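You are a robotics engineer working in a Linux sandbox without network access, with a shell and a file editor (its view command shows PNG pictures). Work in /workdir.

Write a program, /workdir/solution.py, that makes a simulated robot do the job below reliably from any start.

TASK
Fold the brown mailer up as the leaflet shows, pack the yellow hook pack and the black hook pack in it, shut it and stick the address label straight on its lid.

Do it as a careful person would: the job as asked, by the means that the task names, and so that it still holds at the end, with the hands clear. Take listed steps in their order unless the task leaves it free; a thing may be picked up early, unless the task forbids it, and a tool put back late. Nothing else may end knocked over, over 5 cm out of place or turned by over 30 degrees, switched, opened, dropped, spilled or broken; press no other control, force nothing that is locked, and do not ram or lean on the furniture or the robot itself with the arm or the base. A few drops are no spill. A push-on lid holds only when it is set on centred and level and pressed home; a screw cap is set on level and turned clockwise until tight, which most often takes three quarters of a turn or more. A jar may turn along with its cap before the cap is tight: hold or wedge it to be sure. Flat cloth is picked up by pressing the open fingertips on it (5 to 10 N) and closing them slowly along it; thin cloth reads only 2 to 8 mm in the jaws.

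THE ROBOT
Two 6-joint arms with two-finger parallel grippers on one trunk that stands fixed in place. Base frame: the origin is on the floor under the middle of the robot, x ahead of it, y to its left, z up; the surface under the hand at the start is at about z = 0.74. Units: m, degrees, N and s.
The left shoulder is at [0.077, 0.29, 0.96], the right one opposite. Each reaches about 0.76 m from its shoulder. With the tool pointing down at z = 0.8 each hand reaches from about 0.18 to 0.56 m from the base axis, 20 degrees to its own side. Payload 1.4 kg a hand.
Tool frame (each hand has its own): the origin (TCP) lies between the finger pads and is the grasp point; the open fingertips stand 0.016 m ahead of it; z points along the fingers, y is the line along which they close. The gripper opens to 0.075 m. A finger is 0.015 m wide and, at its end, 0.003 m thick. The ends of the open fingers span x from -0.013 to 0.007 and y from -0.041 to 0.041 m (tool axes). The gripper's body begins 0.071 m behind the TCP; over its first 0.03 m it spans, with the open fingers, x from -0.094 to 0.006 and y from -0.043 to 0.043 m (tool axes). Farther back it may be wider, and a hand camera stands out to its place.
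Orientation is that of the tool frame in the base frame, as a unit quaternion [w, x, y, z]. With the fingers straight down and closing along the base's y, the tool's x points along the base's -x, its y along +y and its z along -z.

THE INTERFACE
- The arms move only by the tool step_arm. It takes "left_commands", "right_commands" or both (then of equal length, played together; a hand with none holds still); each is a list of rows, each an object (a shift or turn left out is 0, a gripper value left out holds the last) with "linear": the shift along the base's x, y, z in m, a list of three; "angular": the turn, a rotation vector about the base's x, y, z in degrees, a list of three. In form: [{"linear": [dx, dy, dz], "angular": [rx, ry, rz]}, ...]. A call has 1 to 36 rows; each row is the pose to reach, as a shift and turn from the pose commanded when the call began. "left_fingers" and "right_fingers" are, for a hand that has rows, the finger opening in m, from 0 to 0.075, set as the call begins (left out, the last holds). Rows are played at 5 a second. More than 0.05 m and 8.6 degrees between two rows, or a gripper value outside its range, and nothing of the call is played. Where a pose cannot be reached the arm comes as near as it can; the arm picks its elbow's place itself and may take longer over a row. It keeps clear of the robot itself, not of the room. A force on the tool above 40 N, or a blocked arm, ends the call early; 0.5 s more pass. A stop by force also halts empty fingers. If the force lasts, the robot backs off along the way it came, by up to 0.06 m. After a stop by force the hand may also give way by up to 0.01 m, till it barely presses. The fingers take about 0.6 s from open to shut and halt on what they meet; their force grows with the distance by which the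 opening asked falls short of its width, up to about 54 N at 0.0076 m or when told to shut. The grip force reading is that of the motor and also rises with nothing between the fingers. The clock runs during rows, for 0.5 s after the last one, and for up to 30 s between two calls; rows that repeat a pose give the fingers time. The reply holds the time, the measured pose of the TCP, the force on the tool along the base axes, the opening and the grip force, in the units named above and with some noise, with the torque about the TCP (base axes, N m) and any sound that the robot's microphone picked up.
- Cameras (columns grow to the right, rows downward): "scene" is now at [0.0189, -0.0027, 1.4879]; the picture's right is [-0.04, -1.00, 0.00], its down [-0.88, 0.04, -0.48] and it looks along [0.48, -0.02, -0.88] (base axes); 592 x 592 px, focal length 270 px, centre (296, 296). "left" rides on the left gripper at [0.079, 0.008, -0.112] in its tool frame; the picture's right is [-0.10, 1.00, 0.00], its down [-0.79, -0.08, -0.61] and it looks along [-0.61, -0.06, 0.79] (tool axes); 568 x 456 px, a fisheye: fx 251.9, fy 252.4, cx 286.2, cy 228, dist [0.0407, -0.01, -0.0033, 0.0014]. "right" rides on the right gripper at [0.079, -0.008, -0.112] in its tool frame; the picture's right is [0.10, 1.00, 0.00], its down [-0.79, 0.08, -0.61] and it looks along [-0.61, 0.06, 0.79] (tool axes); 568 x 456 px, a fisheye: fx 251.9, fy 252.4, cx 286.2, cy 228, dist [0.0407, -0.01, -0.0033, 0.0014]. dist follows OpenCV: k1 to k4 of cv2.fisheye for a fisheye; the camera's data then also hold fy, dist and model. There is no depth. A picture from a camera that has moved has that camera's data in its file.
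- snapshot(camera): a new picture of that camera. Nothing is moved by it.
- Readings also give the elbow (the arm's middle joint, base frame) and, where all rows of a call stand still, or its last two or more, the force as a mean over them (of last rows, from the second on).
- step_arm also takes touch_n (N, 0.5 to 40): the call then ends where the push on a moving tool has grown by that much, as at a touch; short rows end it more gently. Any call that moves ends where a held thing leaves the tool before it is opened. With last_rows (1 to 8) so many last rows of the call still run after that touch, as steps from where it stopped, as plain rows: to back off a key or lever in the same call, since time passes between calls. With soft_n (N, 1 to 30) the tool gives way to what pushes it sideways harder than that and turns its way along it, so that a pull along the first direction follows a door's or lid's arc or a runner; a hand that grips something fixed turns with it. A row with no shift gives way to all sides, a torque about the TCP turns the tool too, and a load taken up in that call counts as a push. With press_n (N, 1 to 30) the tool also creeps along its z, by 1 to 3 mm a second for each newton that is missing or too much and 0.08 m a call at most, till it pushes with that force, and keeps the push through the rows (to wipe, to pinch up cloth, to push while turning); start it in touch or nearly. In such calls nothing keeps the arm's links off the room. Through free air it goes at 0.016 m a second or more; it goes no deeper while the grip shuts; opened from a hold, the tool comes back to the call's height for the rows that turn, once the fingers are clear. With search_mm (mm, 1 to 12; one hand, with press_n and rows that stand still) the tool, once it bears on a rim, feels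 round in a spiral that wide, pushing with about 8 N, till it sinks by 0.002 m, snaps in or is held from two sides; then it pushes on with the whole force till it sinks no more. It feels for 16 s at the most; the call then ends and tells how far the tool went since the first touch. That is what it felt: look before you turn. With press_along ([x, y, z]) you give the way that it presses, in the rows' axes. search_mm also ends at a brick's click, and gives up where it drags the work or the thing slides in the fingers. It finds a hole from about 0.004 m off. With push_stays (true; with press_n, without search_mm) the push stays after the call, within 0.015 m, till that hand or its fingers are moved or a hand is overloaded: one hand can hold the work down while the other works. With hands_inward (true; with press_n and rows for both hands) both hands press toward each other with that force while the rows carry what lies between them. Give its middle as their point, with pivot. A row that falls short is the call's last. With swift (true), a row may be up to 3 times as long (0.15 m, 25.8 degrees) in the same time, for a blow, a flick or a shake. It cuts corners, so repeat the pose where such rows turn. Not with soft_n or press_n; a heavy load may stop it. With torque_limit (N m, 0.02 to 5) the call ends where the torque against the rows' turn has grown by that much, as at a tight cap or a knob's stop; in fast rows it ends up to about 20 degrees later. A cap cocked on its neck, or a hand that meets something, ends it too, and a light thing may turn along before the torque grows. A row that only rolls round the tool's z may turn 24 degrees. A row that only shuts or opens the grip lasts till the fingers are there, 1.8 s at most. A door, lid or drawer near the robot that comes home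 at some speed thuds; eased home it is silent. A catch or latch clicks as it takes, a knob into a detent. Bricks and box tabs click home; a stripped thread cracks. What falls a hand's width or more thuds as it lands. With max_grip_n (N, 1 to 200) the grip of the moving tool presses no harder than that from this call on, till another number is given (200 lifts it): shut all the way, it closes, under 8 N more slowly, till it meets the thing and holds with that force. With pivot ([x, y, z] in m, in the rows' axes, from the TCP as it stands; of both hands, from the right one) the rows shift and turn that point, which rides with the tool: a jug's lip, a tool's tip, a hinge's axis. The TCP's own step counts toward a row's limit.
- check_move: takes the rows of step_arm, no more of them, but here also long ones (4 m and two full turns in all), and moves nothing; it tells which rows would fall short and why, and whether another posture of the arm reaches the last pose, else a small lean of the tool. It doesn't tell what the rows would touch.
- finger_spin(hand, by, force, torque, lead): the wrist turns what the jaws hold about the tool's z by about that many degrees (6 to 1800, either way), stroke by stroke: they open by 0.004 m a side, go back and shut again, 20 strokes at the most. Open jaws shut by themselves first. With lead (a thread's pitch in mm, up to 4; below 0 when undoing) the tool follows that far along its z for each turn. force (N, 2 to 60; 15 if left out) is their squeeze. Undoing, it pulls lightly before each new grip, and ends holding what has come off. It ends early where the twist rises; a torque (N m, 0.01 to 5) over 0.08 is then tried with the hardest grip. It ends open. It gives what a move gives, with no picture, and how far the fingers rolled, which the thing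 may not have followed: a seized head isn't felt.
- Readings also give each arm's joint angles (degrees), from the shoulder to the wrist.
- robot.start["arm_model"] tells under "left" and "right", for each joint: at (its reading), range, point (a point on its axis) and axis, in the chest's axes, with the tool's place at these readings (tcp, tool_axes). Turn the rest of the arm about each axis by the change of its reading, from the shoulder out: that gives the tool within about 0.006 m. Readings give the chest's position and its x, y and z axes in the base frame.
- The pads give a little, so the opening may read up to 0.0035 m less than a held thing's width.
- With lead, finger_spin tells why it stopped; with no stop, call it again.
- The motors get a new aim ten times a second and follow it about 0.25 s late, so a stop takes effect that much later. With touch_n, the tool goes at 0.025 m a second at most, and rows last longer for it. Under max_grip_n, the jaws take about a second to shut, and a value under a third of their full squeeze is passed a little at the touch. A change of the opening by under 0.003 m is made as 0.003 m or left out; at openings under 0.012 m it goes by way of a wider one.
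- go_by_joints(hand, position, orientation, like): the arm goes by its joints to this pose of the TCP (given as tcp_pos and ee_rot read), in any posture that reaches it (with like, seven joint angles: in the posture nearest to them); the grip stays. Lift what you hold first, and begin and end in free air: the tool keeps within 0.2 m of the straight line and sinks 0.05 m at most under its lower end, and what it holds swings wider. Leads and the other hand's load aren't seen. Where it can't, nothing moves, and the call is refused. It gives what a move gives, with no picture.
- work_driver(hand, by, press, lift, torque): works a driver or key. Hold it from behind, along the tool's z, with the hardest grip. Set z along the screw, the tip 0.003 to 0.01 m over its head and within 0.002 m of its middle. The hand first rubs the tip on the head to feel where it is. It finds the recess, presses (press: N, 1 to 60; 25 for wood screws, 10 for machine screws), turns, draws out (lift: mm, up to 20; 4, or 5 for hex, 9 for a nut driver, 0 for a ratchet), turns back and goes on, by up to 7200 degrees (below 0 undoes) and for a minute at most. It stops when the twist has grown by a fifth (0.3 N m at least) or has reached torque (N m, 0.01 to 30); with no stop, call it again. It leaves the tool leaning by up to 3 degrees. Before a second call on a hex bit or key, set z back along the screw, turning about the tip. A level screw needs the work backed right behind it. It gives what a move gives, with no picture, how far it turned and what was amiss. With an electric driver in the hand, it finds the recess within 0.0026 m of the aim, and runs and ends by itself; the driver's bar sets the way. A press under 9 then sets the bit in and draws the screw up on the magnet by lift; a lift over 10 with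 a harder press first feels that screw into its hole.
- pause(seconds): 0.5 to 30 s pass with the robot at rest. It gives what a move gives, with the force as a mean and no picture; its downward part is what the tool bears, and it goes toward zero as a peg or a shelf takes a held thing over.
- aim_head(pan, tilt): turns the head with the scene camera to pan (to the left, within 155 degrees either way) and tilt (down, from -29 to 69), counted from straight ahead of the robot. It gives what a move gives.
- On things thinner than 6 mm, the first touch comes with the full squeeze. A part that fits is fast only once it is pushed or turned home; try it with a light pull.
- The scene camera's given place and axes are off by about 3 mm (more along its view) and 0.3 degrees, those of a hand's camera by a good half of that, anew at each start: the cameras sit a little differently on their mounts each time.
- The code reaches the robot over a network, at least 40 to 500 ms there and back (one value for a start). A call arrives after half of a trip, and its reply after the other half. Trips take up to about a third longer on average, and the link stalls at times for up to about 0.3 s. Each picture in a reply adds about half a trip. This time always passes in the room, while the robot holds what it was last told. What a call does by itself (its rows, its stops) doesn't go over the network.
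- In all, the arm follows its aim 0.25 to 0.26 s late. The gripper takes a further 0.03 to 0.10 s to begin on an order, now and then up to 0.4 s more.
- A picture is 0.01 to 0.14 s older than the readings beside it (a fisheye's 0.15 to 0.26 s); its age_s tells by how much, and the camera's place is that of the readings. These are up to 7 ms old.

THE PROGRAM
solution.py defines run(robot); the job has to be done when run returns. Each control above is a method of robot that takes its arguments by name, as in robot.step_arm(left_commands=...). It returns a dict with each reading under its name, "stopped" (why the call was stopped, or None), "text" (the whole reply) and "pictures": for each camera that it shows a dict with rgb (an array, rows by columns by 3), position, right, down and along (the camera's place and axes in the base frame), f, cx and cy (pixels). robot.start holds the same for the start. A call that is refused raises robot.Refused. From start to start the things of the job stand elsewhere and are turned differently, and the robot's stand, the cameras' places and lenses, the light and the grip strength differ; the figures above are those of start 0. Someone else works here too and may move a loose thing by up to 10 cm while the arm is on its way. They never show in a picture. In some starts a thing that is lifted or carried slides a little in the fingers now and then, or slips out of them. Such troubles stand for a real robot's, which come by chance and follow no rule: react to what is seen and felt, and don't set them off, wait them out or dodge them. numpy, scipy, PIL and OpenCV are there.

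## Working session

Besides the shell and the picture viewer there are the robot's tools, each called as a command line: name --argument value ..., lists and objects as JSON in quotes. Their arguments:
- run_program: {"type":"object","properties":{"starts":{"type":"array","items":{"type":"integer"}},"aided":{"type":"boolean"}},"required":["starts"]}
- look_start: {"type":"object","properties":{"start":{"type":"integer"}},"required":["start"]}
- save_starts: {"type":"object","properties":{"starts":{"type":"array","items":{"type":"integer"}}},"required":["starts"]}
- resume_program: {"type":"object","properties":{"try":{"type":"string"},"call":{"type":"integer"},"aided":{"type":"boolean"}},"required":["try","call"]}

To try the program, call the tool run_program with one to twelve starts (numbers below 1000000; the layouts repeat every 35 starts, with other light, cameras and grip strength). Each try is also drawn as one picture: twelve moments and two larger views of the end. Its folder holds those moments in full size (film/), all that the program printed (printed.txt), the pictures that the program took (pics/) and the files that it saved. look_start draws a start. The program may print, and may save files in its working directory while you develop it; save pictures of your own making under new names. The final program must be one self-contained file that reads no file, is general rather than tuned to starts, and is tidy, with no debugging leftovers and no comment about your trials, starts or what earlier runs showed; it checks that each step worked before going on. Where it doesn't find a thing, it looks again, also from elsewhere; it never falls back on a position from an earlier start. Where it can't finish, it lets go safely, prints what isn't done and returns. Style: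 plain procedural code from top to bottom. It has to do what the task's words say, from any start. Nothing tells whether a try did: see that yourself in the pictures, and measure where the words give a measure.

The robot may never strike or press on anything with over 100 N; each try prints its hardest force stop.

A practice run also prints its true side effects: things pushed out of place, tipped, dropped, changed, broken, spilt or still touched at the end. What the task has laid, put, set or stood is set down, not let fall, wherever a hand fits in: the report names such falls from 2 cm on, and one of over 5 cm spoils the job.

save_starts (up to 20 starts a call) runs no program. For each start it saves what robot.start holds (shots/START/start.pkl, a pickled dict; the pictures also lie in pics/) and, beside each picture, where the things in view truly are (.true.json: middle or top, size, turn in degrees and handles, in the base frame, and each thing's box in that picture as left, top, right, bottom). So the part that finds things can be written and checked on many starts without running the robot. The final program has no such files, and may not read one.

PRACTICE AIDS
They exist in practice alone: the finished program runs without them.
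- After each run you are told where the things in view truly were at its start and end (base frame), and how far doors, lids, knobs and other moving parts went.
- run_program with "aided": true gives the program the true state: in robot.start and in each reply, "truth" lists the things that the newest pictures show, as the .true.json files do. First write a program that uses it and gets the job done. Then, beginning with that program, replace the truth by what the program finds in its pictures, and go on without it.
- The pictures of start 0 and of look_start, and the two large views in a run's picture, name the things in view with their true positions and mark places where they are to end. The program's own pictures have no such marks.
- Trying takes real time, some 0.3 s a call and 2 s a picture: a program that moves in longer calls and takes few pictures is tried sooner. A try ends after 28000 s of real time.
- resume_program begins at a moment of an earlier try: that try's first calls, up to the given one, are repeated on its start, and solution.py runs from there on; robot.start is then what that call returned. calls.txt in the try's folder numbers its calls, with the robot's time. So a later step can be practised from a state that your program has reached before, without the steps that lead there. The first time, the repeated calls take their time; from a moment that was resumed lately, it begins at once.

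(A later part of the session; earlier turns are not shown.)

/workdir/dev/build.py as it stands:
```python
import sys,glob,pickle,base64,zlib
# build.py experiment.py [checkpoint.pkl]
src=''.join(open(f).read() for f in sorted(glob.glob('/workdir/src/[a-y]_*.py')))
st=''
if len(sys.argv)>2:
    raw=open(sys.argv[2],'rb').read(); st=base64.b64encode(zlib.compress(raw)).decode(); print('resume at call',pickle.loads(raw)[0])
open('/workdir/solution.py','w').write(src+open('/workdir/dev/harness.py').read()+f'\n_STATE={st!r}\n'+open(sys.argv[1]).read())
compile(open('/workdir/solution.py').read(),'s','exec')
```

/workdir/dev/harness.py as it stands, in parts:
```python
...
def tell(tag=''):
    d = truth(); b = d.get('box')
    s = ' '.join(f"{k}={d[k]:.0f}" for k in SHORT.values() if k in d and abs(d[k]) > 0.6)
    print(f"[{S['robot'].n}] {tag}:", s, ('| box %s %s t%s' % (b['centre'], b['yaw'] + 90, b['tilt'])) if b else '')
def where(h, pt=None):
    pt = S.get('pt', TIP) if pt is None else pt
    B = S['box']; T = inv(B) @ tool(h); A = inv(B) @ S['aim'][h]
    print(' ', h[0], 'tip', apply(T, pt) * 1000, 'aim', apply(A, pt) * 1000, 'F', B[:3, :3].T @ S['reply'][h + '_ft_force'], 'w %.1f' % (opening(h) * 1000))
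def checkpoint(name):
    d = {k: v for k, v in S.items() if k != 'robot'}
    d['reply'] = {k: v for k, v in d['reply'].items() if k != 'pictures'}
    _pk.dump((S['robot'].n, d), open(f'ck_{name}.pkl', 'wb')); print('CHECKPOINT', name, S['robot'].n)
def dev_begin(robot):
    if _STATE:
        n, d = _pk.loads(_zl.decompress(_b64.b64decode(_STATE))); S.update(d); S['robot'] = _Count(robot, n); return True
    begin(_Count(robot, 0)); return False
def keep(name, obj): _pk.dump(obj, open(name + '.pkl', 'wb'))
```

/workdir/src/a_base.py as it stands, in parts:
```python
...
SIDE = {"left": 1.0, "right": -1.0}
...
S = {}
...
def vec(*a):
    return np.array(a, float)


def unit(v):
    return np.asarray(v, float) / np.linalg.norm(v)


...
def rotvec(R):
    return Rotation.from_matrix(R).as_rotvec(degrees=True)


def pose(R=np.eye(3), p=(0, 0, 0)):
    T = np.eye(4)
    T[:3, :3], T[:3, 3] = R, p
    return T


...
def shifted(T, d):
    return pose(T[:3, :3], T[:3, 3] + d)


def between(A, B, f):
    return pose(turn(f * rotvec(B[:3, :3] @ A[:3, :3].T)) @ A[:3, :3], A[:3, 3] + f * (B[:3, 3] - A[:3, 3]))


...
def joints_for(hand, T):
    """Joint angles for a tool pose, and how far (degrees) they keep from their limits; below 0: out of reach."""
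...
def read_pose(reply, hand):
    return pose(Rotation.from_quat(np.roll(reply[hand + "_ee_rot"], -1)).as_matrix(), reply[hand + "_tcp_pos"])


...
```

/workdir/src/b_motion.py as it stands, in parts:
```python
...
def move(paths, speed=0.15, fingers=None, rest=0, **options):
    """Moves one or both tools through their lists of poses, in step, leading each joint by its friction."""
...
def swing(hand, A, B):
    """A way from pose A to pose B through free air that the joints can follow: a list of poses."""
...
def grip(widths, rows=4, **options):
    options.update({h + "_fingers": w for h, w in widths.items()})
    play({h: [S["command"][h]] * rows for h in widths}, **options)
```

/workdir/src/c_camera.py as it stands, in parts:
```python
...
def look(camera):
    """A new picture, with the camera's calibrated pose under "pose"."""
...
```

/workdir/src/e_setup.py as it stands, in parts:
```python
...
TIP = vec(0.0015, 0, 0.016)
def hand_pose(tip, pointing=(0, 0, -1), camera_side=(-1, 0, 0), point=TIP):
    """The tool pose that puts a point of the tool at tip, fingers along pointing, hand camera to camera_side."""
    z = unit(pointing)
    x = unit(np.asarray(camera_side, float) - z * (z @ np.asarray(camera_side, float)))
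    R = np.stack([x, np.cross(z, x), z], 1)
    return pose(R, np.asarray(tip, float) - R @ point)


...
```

```bash
cd /workdir; cat > dev/x2.py <<'E'
def run(robot):
    dev_begin(robot); robot=S['robot']; B=S['box']
    w=0.05
    def lower(p,tilt=8):
        T=hand_pose(p,(np.sin(np.radians(tilt)),0,-np.cos(np.radians(tilt))),(0,-1,0))
        sgn=-np.sign(T[0,1])
        S['pt']=TIP+[0,sgn*w/2,0]
        return B@T@pose(p=(0,-sgn*(w/2),0))
    v=-0.03
    arc=lambda a,r,off=0:lower((-0.0565-r*np.cos(np.radians(a))-off*np.sin(np.radians(a)),v,0.0015+r*np.sin(np.radians(a))-off*np.cos(np.radians(a))))
    hold=lambda z:B@hand_pose((0.04,0.04,z),(-0.2,-0.6,-1),(0,1,0))
    move({'left':swing('left',S['aim']['left'],hold(0.03)),'right':swing('right',S['aim']['right'],lower((-0.128,v,0.02)))},fingers={'right':w},rest=1)
    move({'left':hold(-0.03),'right':lower((-0.128,v,0.0))},speed=0.04)
    look('scene');look('right')
    move({'right':arc(0,0.049)},speed=0.03,rest=1); where('right'); tell('push')
    for a in (20,40,60):
        move({'right':[arc(b,0.049+b*0.0001) for b in range(a-15,a+1,5)]},speed=0.03,rest=1); where('right'); tell(a)
    look('right')
    for top in (75,90,105,120,135,150,165):
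        move({'right':[arc(b,0.04,0.0015) for b in list(range(70,top,10))+[top]]},speed=0.05,rest=1); where('right'); tell(top)
        move({'right':[arc(b,0.04,0.0015) for b in range(top,10,-10)]},speed=0.07,rest=1); tell('  rel')
        if top in (90,135): robot.pause(seconds=10); tell('  10s')
    robot.pause(seconds=20); tell('  20s');look('right')
    checkpoint('a')
E
python3 dev/build.py dev/x2.py runs/008_start0/ck_cal.pkl; sed -i "s/('| box %s %s t%s' % (b\['centre'\], b\['yaw'\] + 90, b\['tilt'\])) if b else ''/moved(b)/" dev/harness.py; cat >> dev/harness.py <<'E'
def moved(b):
    if not b: return ''
    s = '| box %s %s t%s' % (b['centre'], b['yaw'] + 90, b['tilt'])
    if s == S.get('_moved'): return ''
    S['_moved'] = s; return s
E
python3 dev/build.py dev/x2.py runs/008_start0/ck_cal.pkl
```

```text
resume at call 35
resume at call 35
```

resume_program --try "008_start0" --call 35 --aided true

```text
start 0: the program ran to its end; ended at 141 s after 27 calls; force stops 0; side effects: sample box is still touched; picture: runs/013_start0/film.png
truly, at the start (base frame, m): brown mailer middle [0.391, 0.018, 0.741], turned -100.0 degrees; hook pack middle [0.32, 0.259, 0.749], turned -74.0 degrees; brown mailer inside top [0.395, 0.017, 0.743], turned -100.0 degrees; hook pack middle [0.467, 0.33, 0.749], turned 12.0 degrees; address label middle [0.5, -0.372, 0.815], turned -109.0 degrees; brown mailer right front ear middle [0.287, -0.075, 0.741], turned to -0.0 degrees (shut 90.0, open 0.0); brown mailer right outer wall middle [0.37, -0.099, 0.741], turned to -0.0 degrees (shut 90.0, open 0.0); brown mailer right wall top middle [0.364, -0.133, 0.741], turned to 0.0 degrees (shut 90.0, open 0.0); brown mailer right inner wall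 middle [0.358, -0.165, 0.741], turned to 0.0 degrees (shut 90.0, open 0.0); brown mailer front wall middle [0.306, 0.033, 0.741], turned to 0.0 degrees (shut 90.0, open 0.0); brown mailer right back ear middle [0.456, -0.106, 0.741], turned to 0.0 degrees (shut 90.0, open 0.0); brown mailer left front ear middle [0.327, 0.141, 0.741], turned to -0.0 degrees (shut 90.0, open 0.0); brown mailer back wall middle [0.477, 0.002, 0.741], turned to -0.0 degrees (shut 90.0, open 0.0); brown mailer left outer wall middle [0.413, 0.135, 0.741], turned to -0.0 degrees (shut 90.0, open 0.0); brown mailer left wall top middle [0.419, 0.168, 0.741], turned to 0.0 degrees (shut 90.0, open 0.0); brown mailer left inner wall middle [0.425, 0.201, 0.741], turned to 0.0 degrees (shut 90.0, open 0.0)
truly, at the end (base frame, m): brown mailer middle [0.392, 0.017, 0.741], turned -100.0 degrees; hook pack middle [0.32, 0.259, 0.749], turned -74.0 degrees; brown mailer inside top [0.396, 0.016, 0.743], turned -100.0 degrees; hook pack middle [0.467, 0.33, 0.749], turned 12.0 degrees; address label middle [0.5, -0.372, 0.815], turned -109.0 degrees; brown mailer front wall middle [0.306, 0.033, 0.742], turned to 1.3 degrees (shut 90.0, open 0.0); brown mailer back wall middle [0.477, 0.001, 0.741], turned to 0.0 degrees (shut 90.0, open 0.0); brown mailer left back ear middle [0.496, 0.11, 0.741], turned to 0.0 degrees (shut 90.0, open 0.0); brown mailer left outer wall middle [0.413, 0.134, 0.741], turned to 0.0 degrees (shut 90.0, open 0.0); brown mailer right front ear middle [0.288, -0.076, 0.742], turned to -0.0 degrees (shut 90.0, open 0.0); brown mailer left wall top middle [0.419, 0.167, 0.742], turned to -0.0 degrees (shut 90.0, open 0.0); brown mailer right outer wall middle [0.37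, -0.1, 0.742], turned to -0.0 degrees (shut 90.0, open 0.0); brown mailer left front ear middle [0.327, 0.141, 0.742], turned to -0.0 degrees (shut 90.0, open 0.0); brown mailer left inner wall middle [0.425, 0.2, 0.742], turned to -0.0 degrees (shut 90.0, open 0.0); brown mailer left lid wing middle [0.58, 0.084, 0.741], turned to 0.0 degrees (shut 90.0, open 0.0); brown mailer lid middle [0.561, -0.014, 0.741], turned to -0.0 degrees (shut 90.0, open 0.0)
truly, parts that move: brown mailer right front ear turns from 90 (shut) to 0 (open) degrees: -0 at the start, -0 to -0 on the way, -0 at the end; brown mailer right outer wall turns from 90 (shut) to 0 (open) degrees: -0 at the start, -0 to -0 on the way, -0 at the end; brown mailer right wall top turns from 90 (shut) to 0 (open) degrees: 0 at the start, 0 to 0 on the way, 0 at the end; brown mailer right inner wall turns from 90 (shut) to 0 (open) degrees: 0 at the start, 0 to 0 on the way, 0 at the end; brown mailer front wall turns from 90 (shut) to 0 (open) degrees: 0 at the start, 0 to 1.3 on the way, 1.3 at the end; brown mailer right back ear turns from 90 (shut) to 0 (open) degrees: 0 at the start, 0 to 0 on the way, 0 at the end; brown mailer left front ear turns from 90 (shut) to 0 (open) degrees: -0 at the start, -0 to -0 on the way, -0 at the end; brown mailer back wall turns from 90 (shut) to 0 (open) degrees: -0 at the start, -0 to -0 on the way, 0 at the end
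roached as far as the arm can: row 1 (row 1: the arm would meet the other arm; short by 0.01 m and 1.0 degrees)
  r tip [-95.8 -29.3  39.6] aim [-95.8 -29.3  39.6] F [-0.4  0.6 -1. ] w 50.5
[47] 90: F=1 
  ! 48 right hand out of reach, approached as far as the arm can: row 1 (row 1: the arm would meet the other arm; short by 0.016 m and 1.0 degrees)
[48]   rel: F=1 
[49]   10s: F=1 | box [0.392, 0.017, 0.741] -10.0 t0
  ! 50 right hand out of reach, approached as far as the arm can: row 1 (row 1: the arm would meet the other arm; short by 0.01 m and 1.0 degrees)
  r tip [-95.  -28.8  40.4] aim [-95.  -28.8  40.4] F [ 0.4 -0.4 -1.3] w 50.5
[50] 105: F=1 
  ! 51 right hand out of reach, approached as far as the arm can: row 1 (row 1: the arm would meet the other arm; short by 0.013 m and 1.0 degrees)
[51]   rel: F=1 
  ! 52 right hand out of reach, approached as far as the arm can: row 1 (row 1: the arm would meet the other arm; short by 0.01 m and 1.0 degrees)
  r tip [-94.6 -29.   40.5] aim [-94.6 -29.   40.5] F [ 0.  -0.8 -1.5] w 50.5
[52] 120: F=1 
  ! 53 right hand out of reach, approached as far as the arm can: row 1 (row 1: the arm would meet the other arm; short by 0.014 m and 1.0 degrees)
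[53]   rel: F=1 
  ! 54 right hand out of reach, approached as far as the arm can: row 1 (row 1: the arm would meet the other arm; short by 0.011 m and 1.0 degrees)
  r tip [-94.6 -28.9  40.6] aim [-94.6 -28.9  40.6] F [-1.3  0.5 -2. ] w 50.5
[54] 135: F=1 
  ! 55 right hand out of reach, approached as far as the arm can: row 1 (row 1: the arm would meet the other arm; short by 0.015 m and 1.0 degrees)
[55]   rel: F=1 
[56]   10s: F=1 
  ! 57 right hand out of reach, approached as far as the arm can: row 1 (row 1: the arm would meet the other arm; short by 0.011 m and 1.0 degrees)
  r tip [-94.  -28.4  41.4] aim [-94.  -28.4  41.4] F [-0.8  0.6 -2.6] w 50.5
[57] 150: F=1 
  ! 58 right hand out of reach, approached as far as the arm can: row 1 (row 1: the arm would meet the other arm; short by 0.015 m and 0.0 degrees)
[58]   rel: F=1 
  ! 59 right hand out of reach, approached as far as the arm can: row 1 (row 1: the arm would meet the other arm; short by 0.011 m and 1.0 degrees)
  r tip [-93.9 -28.4  41.5] aim [-93.9 -28.4  41.5] F [ 0.3 -0.1 -1. ] w 50.5
[59] 165: F=1 
  ! 60 right hand out of reach, approached as far as the arm can: row 1 (row 1: the arm would meet the other arm; short by 0.017 m and 0.0 degrees)
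[60]   rel: F=1 
[61]   20s: F=1 
CHECKPOINT a 62
```

```bash
cd /workdir; head -12 runs/013_start0/printed.txt | cut -c1-200; cat > dev/x3.py <<'E'
def run(robot):
    dev_begin(robot); robot=S['robot']; B=S['box']
    rng=np.random.default_rng(0); data=[]
    def rows(h,Ts):
        C=S['command'][h]
        return [{"linear": (T[:3, 3] - C[:3, 3]).tolist(),"angular": rotvec(T[:3, :3] @ C[:3, :3].T).tolist()} for T in Ts]
    def rand(h,p):
        s=SIDE[h]
        while True:
            a=rng.uniform(-40,120)
            T=hand_pose(p,(rng.uniform(-.5,.6),-s*rng.uniform(0,0.8),-1),(-np.cos(np.radians(a)),s*np.sin(np.radians(a)),0))
            if joints_for(h,T)[1]>5: return T
    for k in range(10):
        wl,wr=rng.choice([0,0.075]),rng.choice([0,0.075])
        L=rand('left',(0.40,0.05,0.82))
        move({'left':swing('left',S['aim']['left'],L)},speed=0.25,fingers={'left':float(wl)}); grip({'right':float(wr)})
        for i in range(14):
            end=vec(0.40,0.05,0.82)+rng.uniform([-0.08,-0.02,-0.03],[0.08,0.04,0.03])
            R=rand('right',end); d=unit([rng.uniform(-.5,.5),-1,0])
            Ts=[shifted(R,d*t) for t in np.linspace(0.24,0,31)]
            if min(joints_for('right',T)[1] for T in Ts)<2: continue
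            pre=[between(S['command']['right'],Ts[0],f) for f in (0.33,0.66)]
            r=robot._r.check_move(right_commands=rows('right',pre+Ts))
            data.append((S['command']['left'],read_pose(S['reply'],'left'),wl,wr,Ts,r['text']))
            if k==0 and i<3: print(r.keys(),r['text'][:500])
    keep('col',data)
E
python3 dev/build.py dev/x3.py runs/008_start0/ck_cal.pkl
```

```text
  r tip [-114.7  -32.5    4.1] aim [-105.5  -30.     1.5] F [-3.  -3.1  2.3] w 50.5
[40] push:  | box [0.391, 0.018, 0.741] -10.0 t0
  r tip [-105.7  -30.2   18.4] aim [-104.4  -30.    18.9] F [ 0.7  1.8 -0.9] w 50.5
[41] 20: F=1 
  r tip [-99.7 -29.2  33.5] aim [-97.1 -30.   35.6] F [-0.4  1.7 -2.3] w 50.5
[42] 40: F=1 
  ! 43 right hand out of reach, approached as far as the arm can: row 3 (row 3: the arm would meet the other arm; short by 0.006 m and 0.0 degrees)
  r tip [-96.  -29.5  39.4] aim [-96.  -29.5  39.4] F [-0.3  0.1 -2.1] w 50.5
[43] 60: F=1 
  ! 45 right hand out of reach, approached as far as the arm can: row 1 (row 1: the arm would meet the other arm; short by 0.011 m and 1.0 degrees)
  r tip [-95.8 -29.5  39.5] aim [-95.8 -29.5  39.5] F [-0.   0.2 -2.1] w 50.5
[45] 75: F=1 | box [0.391, 0.017, 0.741] -10.0 t0
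resume at call 35
```

resume_program --try "008_start0" --call 35

```text
start 0: the program ran to its end; ended at 152 s after 158 calls; force stops 0; side effects: none; picture: runs/014_start0/film.png
truly, at the start (base frame, m): brown mailer middle [0.391, 0.018, 0.741], turned -100.0 degrees; hook pack middle [0.32, 0.259, 0.749], turned -74.0 degrees; brown mailer inside top [0.395, 0.017, 0.743], turned -100.0 degrees; hook pack middle [0.467, 0.33, 0.749], turned 12.0 degrees; address label middle [0.5, -0.372, 0.815], turned -109.0 degrees; brown mailer right front ear middle [0.287, -0.075, 0.741], turned to -0.0 degrees (shut 90.0, open 0.0); brown mailer right outer wall middle [0.37, -0.099, 0.741], turned to -0.0 degrees (shut 90.0, open 0.0); brown mailer right wall top middle [0.364, -0.133, 0.741], turned to 0.0 degrees (shut 90.0, open 0.0); brown mailer right inner wall middle [0.358, -0.165, 0.741], turned to 0.0 degrees (shut 90.0, open 0.0); brown mailer front wall middle [0.306, 0.033, 0.741], turned to 0.0 degrees (shut 90.0, open 0.0); brown mailer right back ear middle [0.456, -0.106, 0.741], turned to 0.0 degrees (shut 90.0, open 0.0); brown mailer left front ear middle [0.327, 0.141, 0.741], turned to -0.0 degrees (shut 90.0, open 0.0); brown mailer back wall middle [0.477, 0.002, 0.741], turned to -0.0 degrees (shut 90.0, open 0.0); brown mailer left outer wall middle [0.413, 0.135, 0.741], turned to -0.0 degrees (shut 90.0, open 0.0); brown mailer left wall top middle [0.419, 0.168, 0.741], turned to 0.0 degrees (shut 90.0, open 0.0); brown mailer left inner wall middle [0.425, 0.201, 0.741], turned to 0.0 degrees (shut 90.0, open 0.0)
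truly, at the end (base frame, m): brown mailer middle [0.391, 0.018, 0.741], turned -100.0 degrees; hook pack middle [0.32, 0.259, 0.749], turned -74.0 degrees; brown mailer inside top [0.395, 0.017, 0.743], turned -100.0 degrees; hook pack middle [0.467, 0.33, 0.749], turned 12.0 degrees; address label middle [0.5, -0.372, 0.815], turned -109.0 degrees; brown mailer front wall middle [0.306, 0.033, 0.741], turned to 0.0 degrees (shut 90.0, open 0.0); brown mailer left outer wall middle [0.413, 0.135, 0.741], turned to -0.0 degrees (shut 90.0, open 0.0); brown mailer back wall middle [0.477, 0.002, 0.741], turned to -0.0 degrees (shut 90.0, open 0.0); brown mailer left front ear middle [0.327, 0.141, 0.741], turned to -0.0 degrees (shut 90.0, open 0.0); brown mailer left wall top middle [0.419, 0.168, 0.741], turned to 0.0 degrees (shut 90.0, open 0.0); brown mailer left back ear middle [0.495, 0.11, 0.741], turned to 0.0 degrees (shut 90.0, open 0.0); brown mailer left inner wall middle [0.425, 0.201, 0.741], turned to 0.0 degrees (shut 90.0, open 0.0); brown mailer right outer wall middle [0.37, -0.099, 0.741], turned to -0.0 degrees (shut 90.0, open 0.0); brown mailer right front ear middle [0.287, -0.075, 0.741], turned to -0.0 degrees (shut 90.0, open 0.0); brown mailer right back ear middle [0.456, -0.106, 0.741], turned to 0.0 degrees (shut 90.0, open 0.0); brown mailer lid middle [0.561, -0.013, 0.741], turned to -0.0 degrees (shut 90.0, open 0.0)
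truly, parts that move: brown mailer right front ear turns from 90 (shut) to 0 (open) degrees: -0 at the start, -0 to -0 on the way, -0 at the end; brown mailer right outer wall turns from 90 (shut) to 0 (open) degrees: -0 at the start, -0 to -0 on the way, -0 at the end; brown mailer right wall top turns from 90 (shut) to 0 (open) degrees: 0 at the start, 0 to 0 on the way, 0 at the end; brown mailer right inner wall turns from 90 (shut) to 0 (open) degrees: 0 at the start, 0 to 0 on the way, 0 at the end; brown mailer front wall turns from 90 (shut) to 0 (open) degrees: 0 at the start, 0 to 0 on the way, 0 at the end; brown mailer right back ear turns from 90 (shut) to 0 (open) degrees: 0 at the start, 0 to 0 on the way, 0 at the end; brown mailer left front ear turns from 90 (shut) to 0 (open) degrees: -0 at the start, -0 to -0 on the way, -0 at the end; brown mailer back wall turns from 90 (shut) to 0 (open) degrees: -0 at the start, -0 to -0 on the way, -0 at the end
dict_keys(['stopped', 'text', 'right hand would fall short', 'pictures']) right hand would fall short: row 32, 33 (row 32: the arm would meet the other arm; short by 0.01 m and 0.0 degrees; another posture of the arm reaches the last pose)
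dict_keys(['stopped', 'text', 'every row is in reach', 'pictures']) every row is in reach
dict_keys(['stopped', 'text', 'right hand would fall short', 'pictures']) right hand would fall short: row 30, 31, 32, 33 (row 30: the arm would meet the other arm; short by 0.01 m and 0.0 degrees; no clear posture reaches the last pose from here; it does with the tool turned by [3.0, 13.0, 7.0] degrees about the base axes)
```

```bash
cd /workdir; ls; ls src dev runs; wc -l src/*.py dev/*.py
```

```text
dev
pics
runs
shots
solution.py
src
start0
dev:
build.py
cal0.pkl
cal7.pkl
cam.py
errmodel.py
fitcal.py
fric.py
harness.py
k0.py
k1.py
lib.py
m.png
m0.png
m1.png
m2.png
show.py
t_blank.py
tab.py
x1.py
x2.py
x3.py
x_cal.py

runs:
002_start1
004_start0
005_start0
006_start0
006_start7
007_start0
008_start0
009_start0
010_start0
011_start0
012_start0
013_start0
014_start0

src:
a_base.py
b_motion.py
c_camera.py
d_blank.py
e_setup.py
  115 src/a_base.py
  145 src/b_motion.py
   46 src/c_camera.py
  119 src/d_blank.py
   32 src/e_setup.py
    8 dev/build.py
   37 dev/cam.py
   26 dev/errmodel.py
   55 dev/fitcal.py
   13 dev/fric.py
   46 dev/harness.py
   25 dev/k0.py
   12 dev/k1.py
   14 dev/lib.py
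   19 dev/show.py
    7 dev/t_blank.py
   15 dev/tab.py
   24 dev/x1.py
   24 dev/x2.py
   26 dev/x3.py
   35 dev/x_cal.py
  843 total
```

```bash
cd /workdir; cat src/a_base.py src/b_motion.py
```

```text
import cv2
import numpy as np
from scipy.optimize import least_squares
from scipy.spatial.transform import Rotation

HANDS = ("left", "right")
SIDE = {"left": 1.0, "right": -1.0}
TABLE = 0.74
S = {}


class Failed(Exception):
    """A step that could not be done."""


# ---------------------------------------------------------------- poses

def vec(*a):
    return np.array(a, float)


def unit(v):
    return np.asarray(v, float) / np.linalg.norm(v)


def turn(rotvec_deg):
    return Rotation.from_rotvec(np.asarray(rotvec_deg, float), degrees=True).as_matrix()


def rx(a):
    return turn([a, 0, 0])


def ry(a):
    return turn([0, a, 0])


def rz(a):
    return turn([0, 0, a])


def rotvec(R):
    return Rotation.from_matrix(R).as_rotvec(degrees=True)


def pose(R=np.eye(3), p=(0, 0, 0)):
    T = np.eye(4)
    T[:3, :3], T[:3, 3] = R, p
    return T


def inv(T):
    return pose(T[:3, :3].T, -T[:3, :3].T @ T[:3, 3])


def apply(T, points):
    return np.asarray(points, float) @ T[:3, :3].T + T[:3, 3]


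def shifted(T, d):
    return pose(T[:3, :3], T[:3, 3] + d)


def between(A, B, f):
    return pose(turn(f * rotvec(B[:3, :3] @ A[:3, :3].T)) @ A[:3, :3], A[:3, 3] + f * (B[:3, 3] - A[:3, 3]))


DOWN = ry(180)

# ---------------------------------------------------------------- the arms' geometry

LIMITS = np.array([[-148, 173], [-88, 118], [2, 175], [-88, 88], [2, 178], [-118, 118]], float)
UPPER, FORE, FORE_BEND = 0.264, np.hypot(0.245, 0.06), np.degrees(np.arctan2(0.06, 0.245))
WRIST = 0.074
WRIST_TO_TCP = vec(0.044, 0, 0.1663)


def arm_frames(hand, q):
    """Frames of the upper arm, forearm, wrist link, wrist centre and tool at the joint angles q."""
    s = SIDE[hand]
    shoulder = pose(rz(-s * q[0]), (0.06, 0.3 * s, 0.96)) @ pose(ry(q[1]), (0.02, 0, 0))
    elbow = shoulder @ pose(ry(q[2] - 90), (0, 0, UPPER))
    link = elbow @ pose(ry(q[3] - 90), (0.245, 0, 0.06))
    wrist = link @ pose(rx(s * (q[4] - 90)), (0, 0, -WRIST))
    tool = wrist @ pose(rz(s * q[5]) @ DOWN) @ pose(p=WRIST_TO_TCP)
    return shoulder, elbow, link, wrist, tool


def joints_for(hand, T):
    """Joint angles for a tool pose, and how far (degrees) they keep from their limits; below 0: out of reach."""
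    s = SIDE[hand]
    centre = T[:3, 3] - T[:3, :3] @ WRIST_TO_TCP - vec(0.06, 0.3 * s, 0.96)
    heading = np.degrees(np.arctan2(centre[1], centre[0]))
    R = rz(-heading) @ T[:3, :3] @ DOWN.T
    pitch = np.degrees(np.arctan2(R[0, 2], R[2, 2]))
    lean = np.degrees(np.arcsin(np.clip(-R[1, 2], -1, 1)))
    roll = np.degrees(np.arctan2(R[1, 0], R[1, 1]))
    x = np.hypot(centre[0], centre[1]) - 0.02 + WRIST * np.sin(np.radians(pitch))
    z = centre[2] + WRIST * np.cos(np.radians(pitch))
    cosine = (x * x + z * z - UPPER ** 2 - FORE ** 2) / (2 * UPPER * FORE)
    bend = np.arccos(np.clip(cosine, -1, 1))
    q2 = np.degrees(np.arctan2(x, z) - np.arctan2(FORE * np.sin(bend), UPPER + FORE * np.cos(bend)))
    q3 = np.degrees(bend) + FORE_BEND
    q = vec(-s * heading, q2, q3, pitch + 180 - q2 - q3, 90 + s * lean, s * roll)
    margin = min(np.min(q - LIMITS[:, 0]), np.min(LIMITS[:, 1] - q), np.degrees(bend) - 12 - 100 * max(0, cosine - 1))
    return q, margin


def read_pose(reply, hand):
    return pose(Rotation.from_quat(np.roll(reply[hand + "_ee_rot"], -1)).as_matrix(), reply[hand + "_tcp_pos"])


def read_joints(reply, hand):
    return np.delete(np.array(reply[hand + "_joint angles"], float), 2)


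# ---------------------------------------------------------------- moving

FRICTION = vec(0.2, 0.68, 0.38, 0.33, 0.34, 0.36)


def small(x):
    return pose(turn(x[:3]), np.asarray(x[3:6]) / 1000)


def true_pose(hand, q, error=None):
    """Where the tool really is at the read joint angles q, by the arm's calibration."""
    x = S["error"][hand] if error is None else error
    foot = pose(p=(0.06, 0.3 * SIDE[hand], 0.96))
    sag = np.zeros(6)
    frames = arm_frames(hand, q)
    weight = np.cross(frames[3][:3, 2], [0, 0, 1])
    sag[3], sag[4] = x[18] * weight @ frames[2][:3, 1], x[19] * SIDE[hand] * weight @ frames[2][:3, 0]
    return foot @ small(x[6:12]) @ inv(foot) @ arm_frames(hand, q + x[:6] + sag)[4] @ small(x[12:18])


def motor_joints(hand, T):
    """The joint readings at which the tool really is at T, and their margin to the limits."""
    M = T
    for _ in range(5):
        q, margin = joints_for(hand, M)
        now = true_pose(hand, q)
        M = arm_frames(hand, q)[4]
        M = pose(T[:3, :3] @ now[:3, :3].T @ M[:3, :3], M[:3, 3] + T[:3, 3] - now[:3, 3])
    return joints_for(hand, M)


def tool(hand):
    return true_pose(hand, joints_for(hand, read_pose(S["reply"], hand))[0])


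def opening(hand):
    return S["reply"][hand + "_gripper_width"]


def begin(robot):
    S.update(robot=robot, reply=robot.start, error={h: np.zeros(20) for h in HANDS})
    S["command"] = {h: read_pose(robot.start, h) for h in HANDS}
    S["aim"] = dict(S["command"])
    S["lag"] = {h: np.zeros(6) for h in HANDS}
    S["mount"] = {h: inv(S["command"][h]) @ camera_pose(robot.start["pictures"][h]) for h in HANDS}


def play(commands, **options):
    """Sends motor poses, row by row, and keeps track of what is commanded."""
    for hand, poses in commands.items():
        C = S["command"][hand]
        options[hand + "_commands"] = [{"linear": (T[:3, 3] - C[:3, 3]).tolist(),
                                        "angular": rotvec(T[:3, :3] @ C[:3, :3].T).tolist()} for T in poses]
    reply = S["reply"] = S["robot"].step_arm(**options)
    for hand, poses in commands.items():
        S["command"][hand] = poses[-1]
        if reply["stopped"] or hand + " hand out of reach" in reply["text"]:
            S["command"][hand] = read_pose(reply, hand)
            S["aim"][hand] = tool(hand)
            S["lag"][hand] = np.zeros(6)
    return reply["stopped"]


def move(paths, speed=0.15, fingers=None, rest=0, **options):
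    """Moves one or both tools through their lists of poses, in step, leading each joint by its friction."""
    paths = {h: [S["aim"][h]] + (list(p) if isinstance(p, list) else [p]) for h, p in paths.items()}
    legs = max(len(p) for p in paths.values())
    paths = {h: p + [p[-1]] * (legs - len(p)) for h, p in paths.items()}
    spin = min(36, 15 + 200 * speed)
    times = [0]
    for i in range(legs - 1):
        times.append(times[-1] + 1e-4 + max(max(np.linalg.norm(p[i + 1][:3, 3] - p[i][:3, 3]) / speed,
                     np.linalg.norm(rotvec(p[i + 1][:3, :3] @ p[i][:3, :3].T)) / spin) for p in paths.values()))
    marks = [0]
    for a, b in zip(times[:-1], times[1:]):
        if b - marks[-1] >= 0.15 or b == times[-1]:
            marks += list(np.linspace(marks[-1], b, 1 + int(np.ceil((b - marks[-1]) / 0.2)))[1:])
    rows = {h: [] for h in paths}
    for hand, p in paths.items():
        before = motor_joints(hand, p[0])[0]
        for f in np.interp(marks[1:], times, range(legs)):
            i = min(int(f), legs - 2)
            q, margin = motor_joints(hand, between(p[i], p[i + 1], f - i))
            if margin < -8:
                raise Failed(f"the {hand} arm cannot reach its pose")
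            S["lag"][hand] = np.clip(S["lag"][hand] + 4 * (q - before), -FRICTION, FRICTION)
            before = q
            q = np.clip(q + S["lag"][hand], LIMITS[:, 0] + 1, LIMITS[:, 1] - 1)
            rows[hand].append(arm_frames(hand, q)[4])
        rows[hand] += [rows[hand][-1]] * rest
        S["aim"][hand] = p[-1]
    rows = thin_out(rows)
    options.update({h + "_fingers": w for h, w in (fingers or {}).items()})
    for i in range(0, len(next(iter(rows.values()))), 36):
        stopped = play({h: r[i:i + 36] for h, r in rows.items()}, **options)
        if stopped:
            return stopped
    return None


def swing(hand, A, B):
    """A way from pose A to pose B through free air that the joints can follow: a list of poses."""
    straight = [between(A, B, f) for f in np.linspace(0, 1, 9)[1:]]
    a, b = motor_joints(hand, A)[0], motor_joints(hand, B)[0]
    if all(motor_joints(hand, T)[1] > 0 for T in straight[:-1]) and abs(a[5] - b[5]) < 150:
        return straight
    way = [true_pose(hand, a + f * (b - a)) for f in np.linspace(0, 1, 9)[1:-1]]
    return [shifted(T, [0, 0, max(0, U[2, 3] - T[2, 3])]) for T, U in zip(way, straight)] + [B]


def thin_out(rows):
    """Puts in rows where a step would be longer than the robot takes."""
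    out = {h: [S["command"][h]] for h in rows}
    for i in range(len(next(iter(rows.values())))):
        n = 1 + int(max(max(np.linalg.norm(r[i][:3, 3] - out[h][-1][:3, 3]) / 0.048,
                            np.linalg.norm(rotvec(r[i][:3, :3] @ out[h][-1][:3, :3].T)) / 8.4) for h, r in rows.items()))
        for h, r in rows.items():
            out[h] += [between(out[h][-1], r[i], k / n) for k in range(1, n + 1)]
    return {h: r[1:] for h, r in out.items()}


def settle(*hands, within=0.001):
    """Takes out what friction has left between aim and place."""
    for _ in range(2):
        rows = {}
        for hand in hands:
            if np.linalg.norm(tool(hand)[:3, 3] - S["aim"][hand][:3, 3]) > within:
                aim = motor_joints(hand, S["aim"][hand])[0]
                now = joints_for(hand, read_pose(S["reply"], hand))[0]
                lead = joints_for(hand, S["command"][hand])[0] - now
                off = aim - now
                lead = np.where(np.abs(off) < 0.08, lead, np.where(lead * off > 0, lead, 0.7 * FRICTION * np.sign(off)))
                S["lag"][hand] = np.clip(lead, -1.6 * FRICTION, 1.6 * FRICTION)
                q = np.clip(aim + S["lag"][hand], LIMITS[:, 0] + 1, LIMITS[:, 1] - 1)
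                rows[hand] = [arm_frames(hand, q)[4]] * 2
        if not rows:
            return
        play(thin_out(rows))


def grip(widths, rows=4, **options):
    options.update({h + "_fingers": w for h, w in widths.items()})
    play({h: [S["command"][h]] * rows for h in widths}, **options)
```

```bash
cd /workdir; cat src/c_camera.py src/d_blank.py src/e_setup.py
```

```text
# ---------------------------------------------------------------- cameras

def camera_pose(picture):
    u, _, vt = np.linalg.svd(np.stack([picture["right"], picture["down"], picture["along"]], 1))
    return pose(u @ vt, picture["position"])


def look(camera):
    """A new picture, with the camera's calibrated pose under "pose"."""
    picture = dict(S["robot"].snapshot(camera=camera)["pictures"][camera])
    picture["camera"] = camera
    if camera == "scene":
        picture["pose"] = camera_pose(picture) @ S.get("head error", np.eye(4))
    else:
        picture["joints"] = joints_for(camera, camera_pose(picture) @ inv(S["mount"][camera]))[0]
        picture["pose"] = true_pose(camera, picture["joints"]) @ S["mount"][camera]
    picture["smooth"] = cv2.GaussianBlur(picture["rgb"].astype(np.float32), (0, 0), 0.7)
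    return picture


def project(picture, points, camera=None):
    c = apply(inv(picture["pose"] if camera is None else camera), points)
    if "dist" not in picture:
        return c[..., :2] / np.maximum(c[..., 2:], 1e-3) * picture["f"] + [picture["cx"], picture["cy"]]
    r = np.hypot(c[..., 0], c[..., 1]) + 1e-12
    angle = np.arctan2(r, c[..., 2])
    scale = angle * np.polyval(list(picture["dist"][::-1]) + [1], angle * angle) / r
    return c[..., :2] * scale[..., None] * [picture["f"], picture["fy"]] + [picture["cx"], picture["cy"]]


def sample(image, uv):
    uv = np.asarray(uv, np.float32)
    return cv2.remap(image, uv[..., 0], uv[..., 1], cv2.INTER_LINEAR)


def redness(rgb):
    """Above 0 on card, well below 0 on the table top, about 0 on the robot."""
    return (rgb[..., 0] - rgb[..., 1]) / (rgb.sum(-1) + 30)


def plan_view(picture, frame, xs, ys):
    """The picture as seen square onto the plane z = 0 of a frame; rows run along xs, columns along ys."""
    grid = np.stack(np.broadcast_arrays(xs[:, None], ys[None, :], 0.0), -1)
    return sample(picture["smooth"], project(picture, apply(frame, grid)))


# ---------------------------------------------------------------- the flat blank
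# The mailer's frame: origin under the middle of its floor, x toward the lid, y to the left, z up.

CARD = 0.003
HALF_OUTLINE = np.array([
    (-117.5, 12), (-117.5, 85), (-116, 85), (-116, 116), (-101, 138), (-63, 138), (-57.5, 138), (-57.5, 149),
    (-52.5, 149), (-49.5, 216), (49.5, 216), (52.5, 149), (57.5, 149), (57.5, 138), (63, 138), (101, 138),
    (116, 116), (116, 85), (119, 83), (130, 102), (145, 114), (168, 128), (201, 128), (219.5, 78), (227.5, 73),
    (267, 73), (278, 69), (282, 58), (282, 0)]) / 1000
OUTLINE = np.vstack([HALF_OUTLINE, HALF_OUTLINE[::-1] * [1, -1]])


def edge_points(polygon, step=0.004):
    """Points along the long sides of a clockwise polygon, with their outward normals."""
    points, normals = [], []
    for a, b in zip(polygon, np.roll(polygon, -1, 0)):
        length = np.linalg.norm(b - a)
        for t in np.arange(0.004, length - 0.003, step) if length > 0.012 else []:
            points.append([*(a + (b - a) * t / length), CARD])
            normals.append([(a[1] - b[1]) / length, (b[0] - a[0]) / length, 0])
    return np.array(points), np.array(normals)


def find_edges(picture, camera, points, normals, reach):
    """Seeks the step from card to table across each point; gives which were found, where, and the normals."""
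    uv = project(picture, points, camera)
    along = project(picture, points + 1e-4 * np.cross(normals, [0, 0, 1]), camera) - uv
    across = np.c_[-along[:, 1], along[:, 0]] / np.linalg.norm(along, axis=1, keepdims=True)
    across *= np.sign(np.sum(across * (project(picture, points + 1e-4 * normals, camera) - uv), 1))[:, None]
    steps = np.arange(-reach - 6, reach + 6.1, 0.5)
    line = sample(picture["smooth"], uv[:, None] + steps[None, :, None] * across[:, None])
    red = redness(line)
    fall = (line[:, 10:-14, 0] - line[:, 14:-10, 0]) * ((red[:, 4:-20] > 0.02) & (red[:, 24:] < -0.05))
    i, k = np.arange(len(uv)), np.clip(fall.argmax(1), 1, fall.shape[1] - 2)
    a, b, c = fall[i, k - 1], fall[i, k], fall[i, k + 1]
    found = (b > 8) & (a > 0) & (c > 0) & (b >= a) & (b >= c)
    t = steps[12 + k] + 0.25 * (a - c) / np.minimum(a - 2 * b + c, -1e-6)
    return found, uv + t[:, None] * across, across


def fit_outline(picture, camera_of, count, reaches, stiffness):
    """Fits count numbers, which give the camera's pose in the mailer's frame, to the blank's outline."""
    points, normals = edge_points(OUTLINE)
    x = np.zeros(count)
    for reach in reaches:
        found, at, across = find_edges(picture, camera_of(x), points, normals, reach)
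        if found.sum() < 40:
            return x, 0
        start = x
        fit = least_squares(lambda y: np.r_[
            np.sum((project(picture, points[found], camera_of(y)) - at[found]) * across[found], 1),
            (y - start) * (0.5 if reach > 15 else 0.02), y * stiffness], x, loss="cauchy", f_scale=reach / 4)
        x = fit.x
    return x, int(np.sum(np.abs(fit.fun[:found.sum()]) < 1))


def on_table(x, y, yaw):
    return pose(rz(yaw), (x, y, TABLE))


def yaw_of(T):
    return np.degrees(np.arctan2(T[1, 0], T[0, 0]))


def find_blank(picture):
    """The pose of the flat blank in a scene picture, or None."""
    cell = 0.006
    xs, ys = np.arange(-0.25, 1.15, cell), np.arange(-0.75, 0.95, cell)
    red = redness(plan_view(picture, pose(p=(0, 0, TABLE + CARD)), xs, ys))
    vote = (np.clip((red - 0.03) / 0.03, 0, 1) - np.clip((-red - 0.03) / 0.04, 0, 1)).astype(np.float32)
    best, half = (0, None), 52
    for yaw in range(-180, 180, 3):
        shape = np.zeros((2 * half + 1, 2 * half + 1), np.uint8)
        corners = (OUTLINE @ rz(yaw)[:2, :2].T)[:, ::-1] / cell + half
        cv2.fillPoly(shape, [np.round(corners * 16).astype(np.int32)], 1, shift=4)
        weights = 2.0 * shape - cv2.dilate(shape, np.ones((7, 7), np.uint8))
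        _, score, _, (j, i) = cv2.minMaxLoc(cv2.matchTemplate(vote, weights.astype(np.float32), cv2.TM_CCORR))
        if score > best[0]:
            best = score, on_table(xs[i + half], ys[j + half], yaw)
    if best[1] is None:
        return None
    placed = lambda x: best[1] @ pose(rz(x[0]), (x[1] / 1000, x[2] / 1000, 0))
    x, hits = fit_outline(picture, lambda x: inv(placed(x)) @ picture["pose"], 3, (6, 4, 3, 2), 0)
    return placed(x) if hits > 120 else None


def calibrate_head(picture, blank):
    """Corrects the scene camera's pose so that the blank has its true size and shape on the table."""
    x, hits = fit_outline(picture, lambda x: inv(blank) @ picture["pose"] @ small(x), 6, (3, 2, 2),
                          vec(2, 2, 2, 0.2, 0.2, 0.1))
    if hits > 120:
        S["head error"] = S.get("head error", np.eye(4)) @ small(x)


def sight_blank(hand, blank):
    """Measures the tool's true pose from a picture of the blank and adds it to the arm's calibration."""
    picture = look(hand)
    guess = inv(blank) @ picture["pose"]
    camera_of = lambda x: pose(turn(x[:3]) @ guess[:3, :3], guess[:3, 3] + x[3:] / 1000)
    sights = S.setdefault("sights", {h: [] for h in HANDS})[hand]
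    x, hits = fit_outline(picture, camera_of, 6, (60, 40, 30, 20, 12, 6, 4, 3)[3 * (len(sights) > 1):], 0)
    if hits < 70:
        return False
    sights.append((picture["joints"], blank @ camera_of(x) @ inv(S["mount"][hand])))
    spread = vec(1, 1.5, 1.5, 5, 4, 3, 0.7, 0.7, 0.7, 12, 8, 4, 0.4, 0.4, 0.7, 2.5, 2.5, 2.5, 0.6, 0.6)
    usual = np.r_[np.zeros(18), 0.6, 0.6]

    def misfit(error):
        out = [(error - usual) / spread]
        for q, seen in sights:
            T = true_pose(hand, q, error)
            out += [rotvec(T[:3, :3] @ seen[:3, :3].T) / 0.35, (T[:3, 3] - seen[:3, 3]) / 0.001]
        return np.concatenate(out)

    S["error"][hand] = least_squares(misfit, S["error"][hand], loss="soft_l1", f_scale=2, max_nfev=8).x
    S["aim"][hand] = tool(hand)
    return True


# ---------------------------------------------------------------- getting ready

TIP = vec(0.0015, 0, 0.016)


def hand_pose(tip, pointing=(0, 0, -1), camera_side=(-1, 0, 0), point=TIP):
    """The tool pose that puts a point of the tool at tip, fingers along pointing, hand camera to camera_side."""
    z = unit(pointing)
    x = unit(np.asarray(camera_side, float) - z * (z @ np.asarray(camera_side, float)))
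    R = np.stack([x, np.cross(z, x), z], 1)
    return pose(R, np.asarray(tip, float) - R @ point)


def park(*hands):
    move({h: swing(h, S["aim"][h], pose(DOWN, (0.29, 0.33 * SIDE[h], 0.99))) for h in hands}, speed=0.22)


def calibrate_arm(hand, blank):
    s = SIDE[hand]
    centre = blank[:3, 3]
    toward = np.degrees(np.arctan2(centre[1] - 0.3 * s, centre[0] - 0.06))
    for dx, dy, height, yaw, pitch, lean in ((0, 0.04, 0.13, 0, 0, 0), (-0.08, 0.1, 0.08, -30, -25, 0),
                                             (-0.04, -0.05, 0.07, 70, 0, -25), (0.08, 0, 0.07, 90, -10, 20),
                                             (0.1, 0.06, 0.08, 0, -30, 20), (0.06, 0.1, 0.07, -80, -10, -20),
                                             (-0.06, 0.06, 0.06, -60, 10, 20), (0, 0.06, 0.1, 20, 10, -15)):
        R = rz(toward) @ ry(pitch) @ rx(s * lean) @ rz(s * yaw) @ DOWN
        T = pose(R, centre + vec(dx, s * dy, height))
        if motor_joints(hand, T)[1] > 3:
            move({hand: swing(hand, S["aim"][hand], T)}, speed=0.2, rest=1)
            sight_blank(hand, blank)
```

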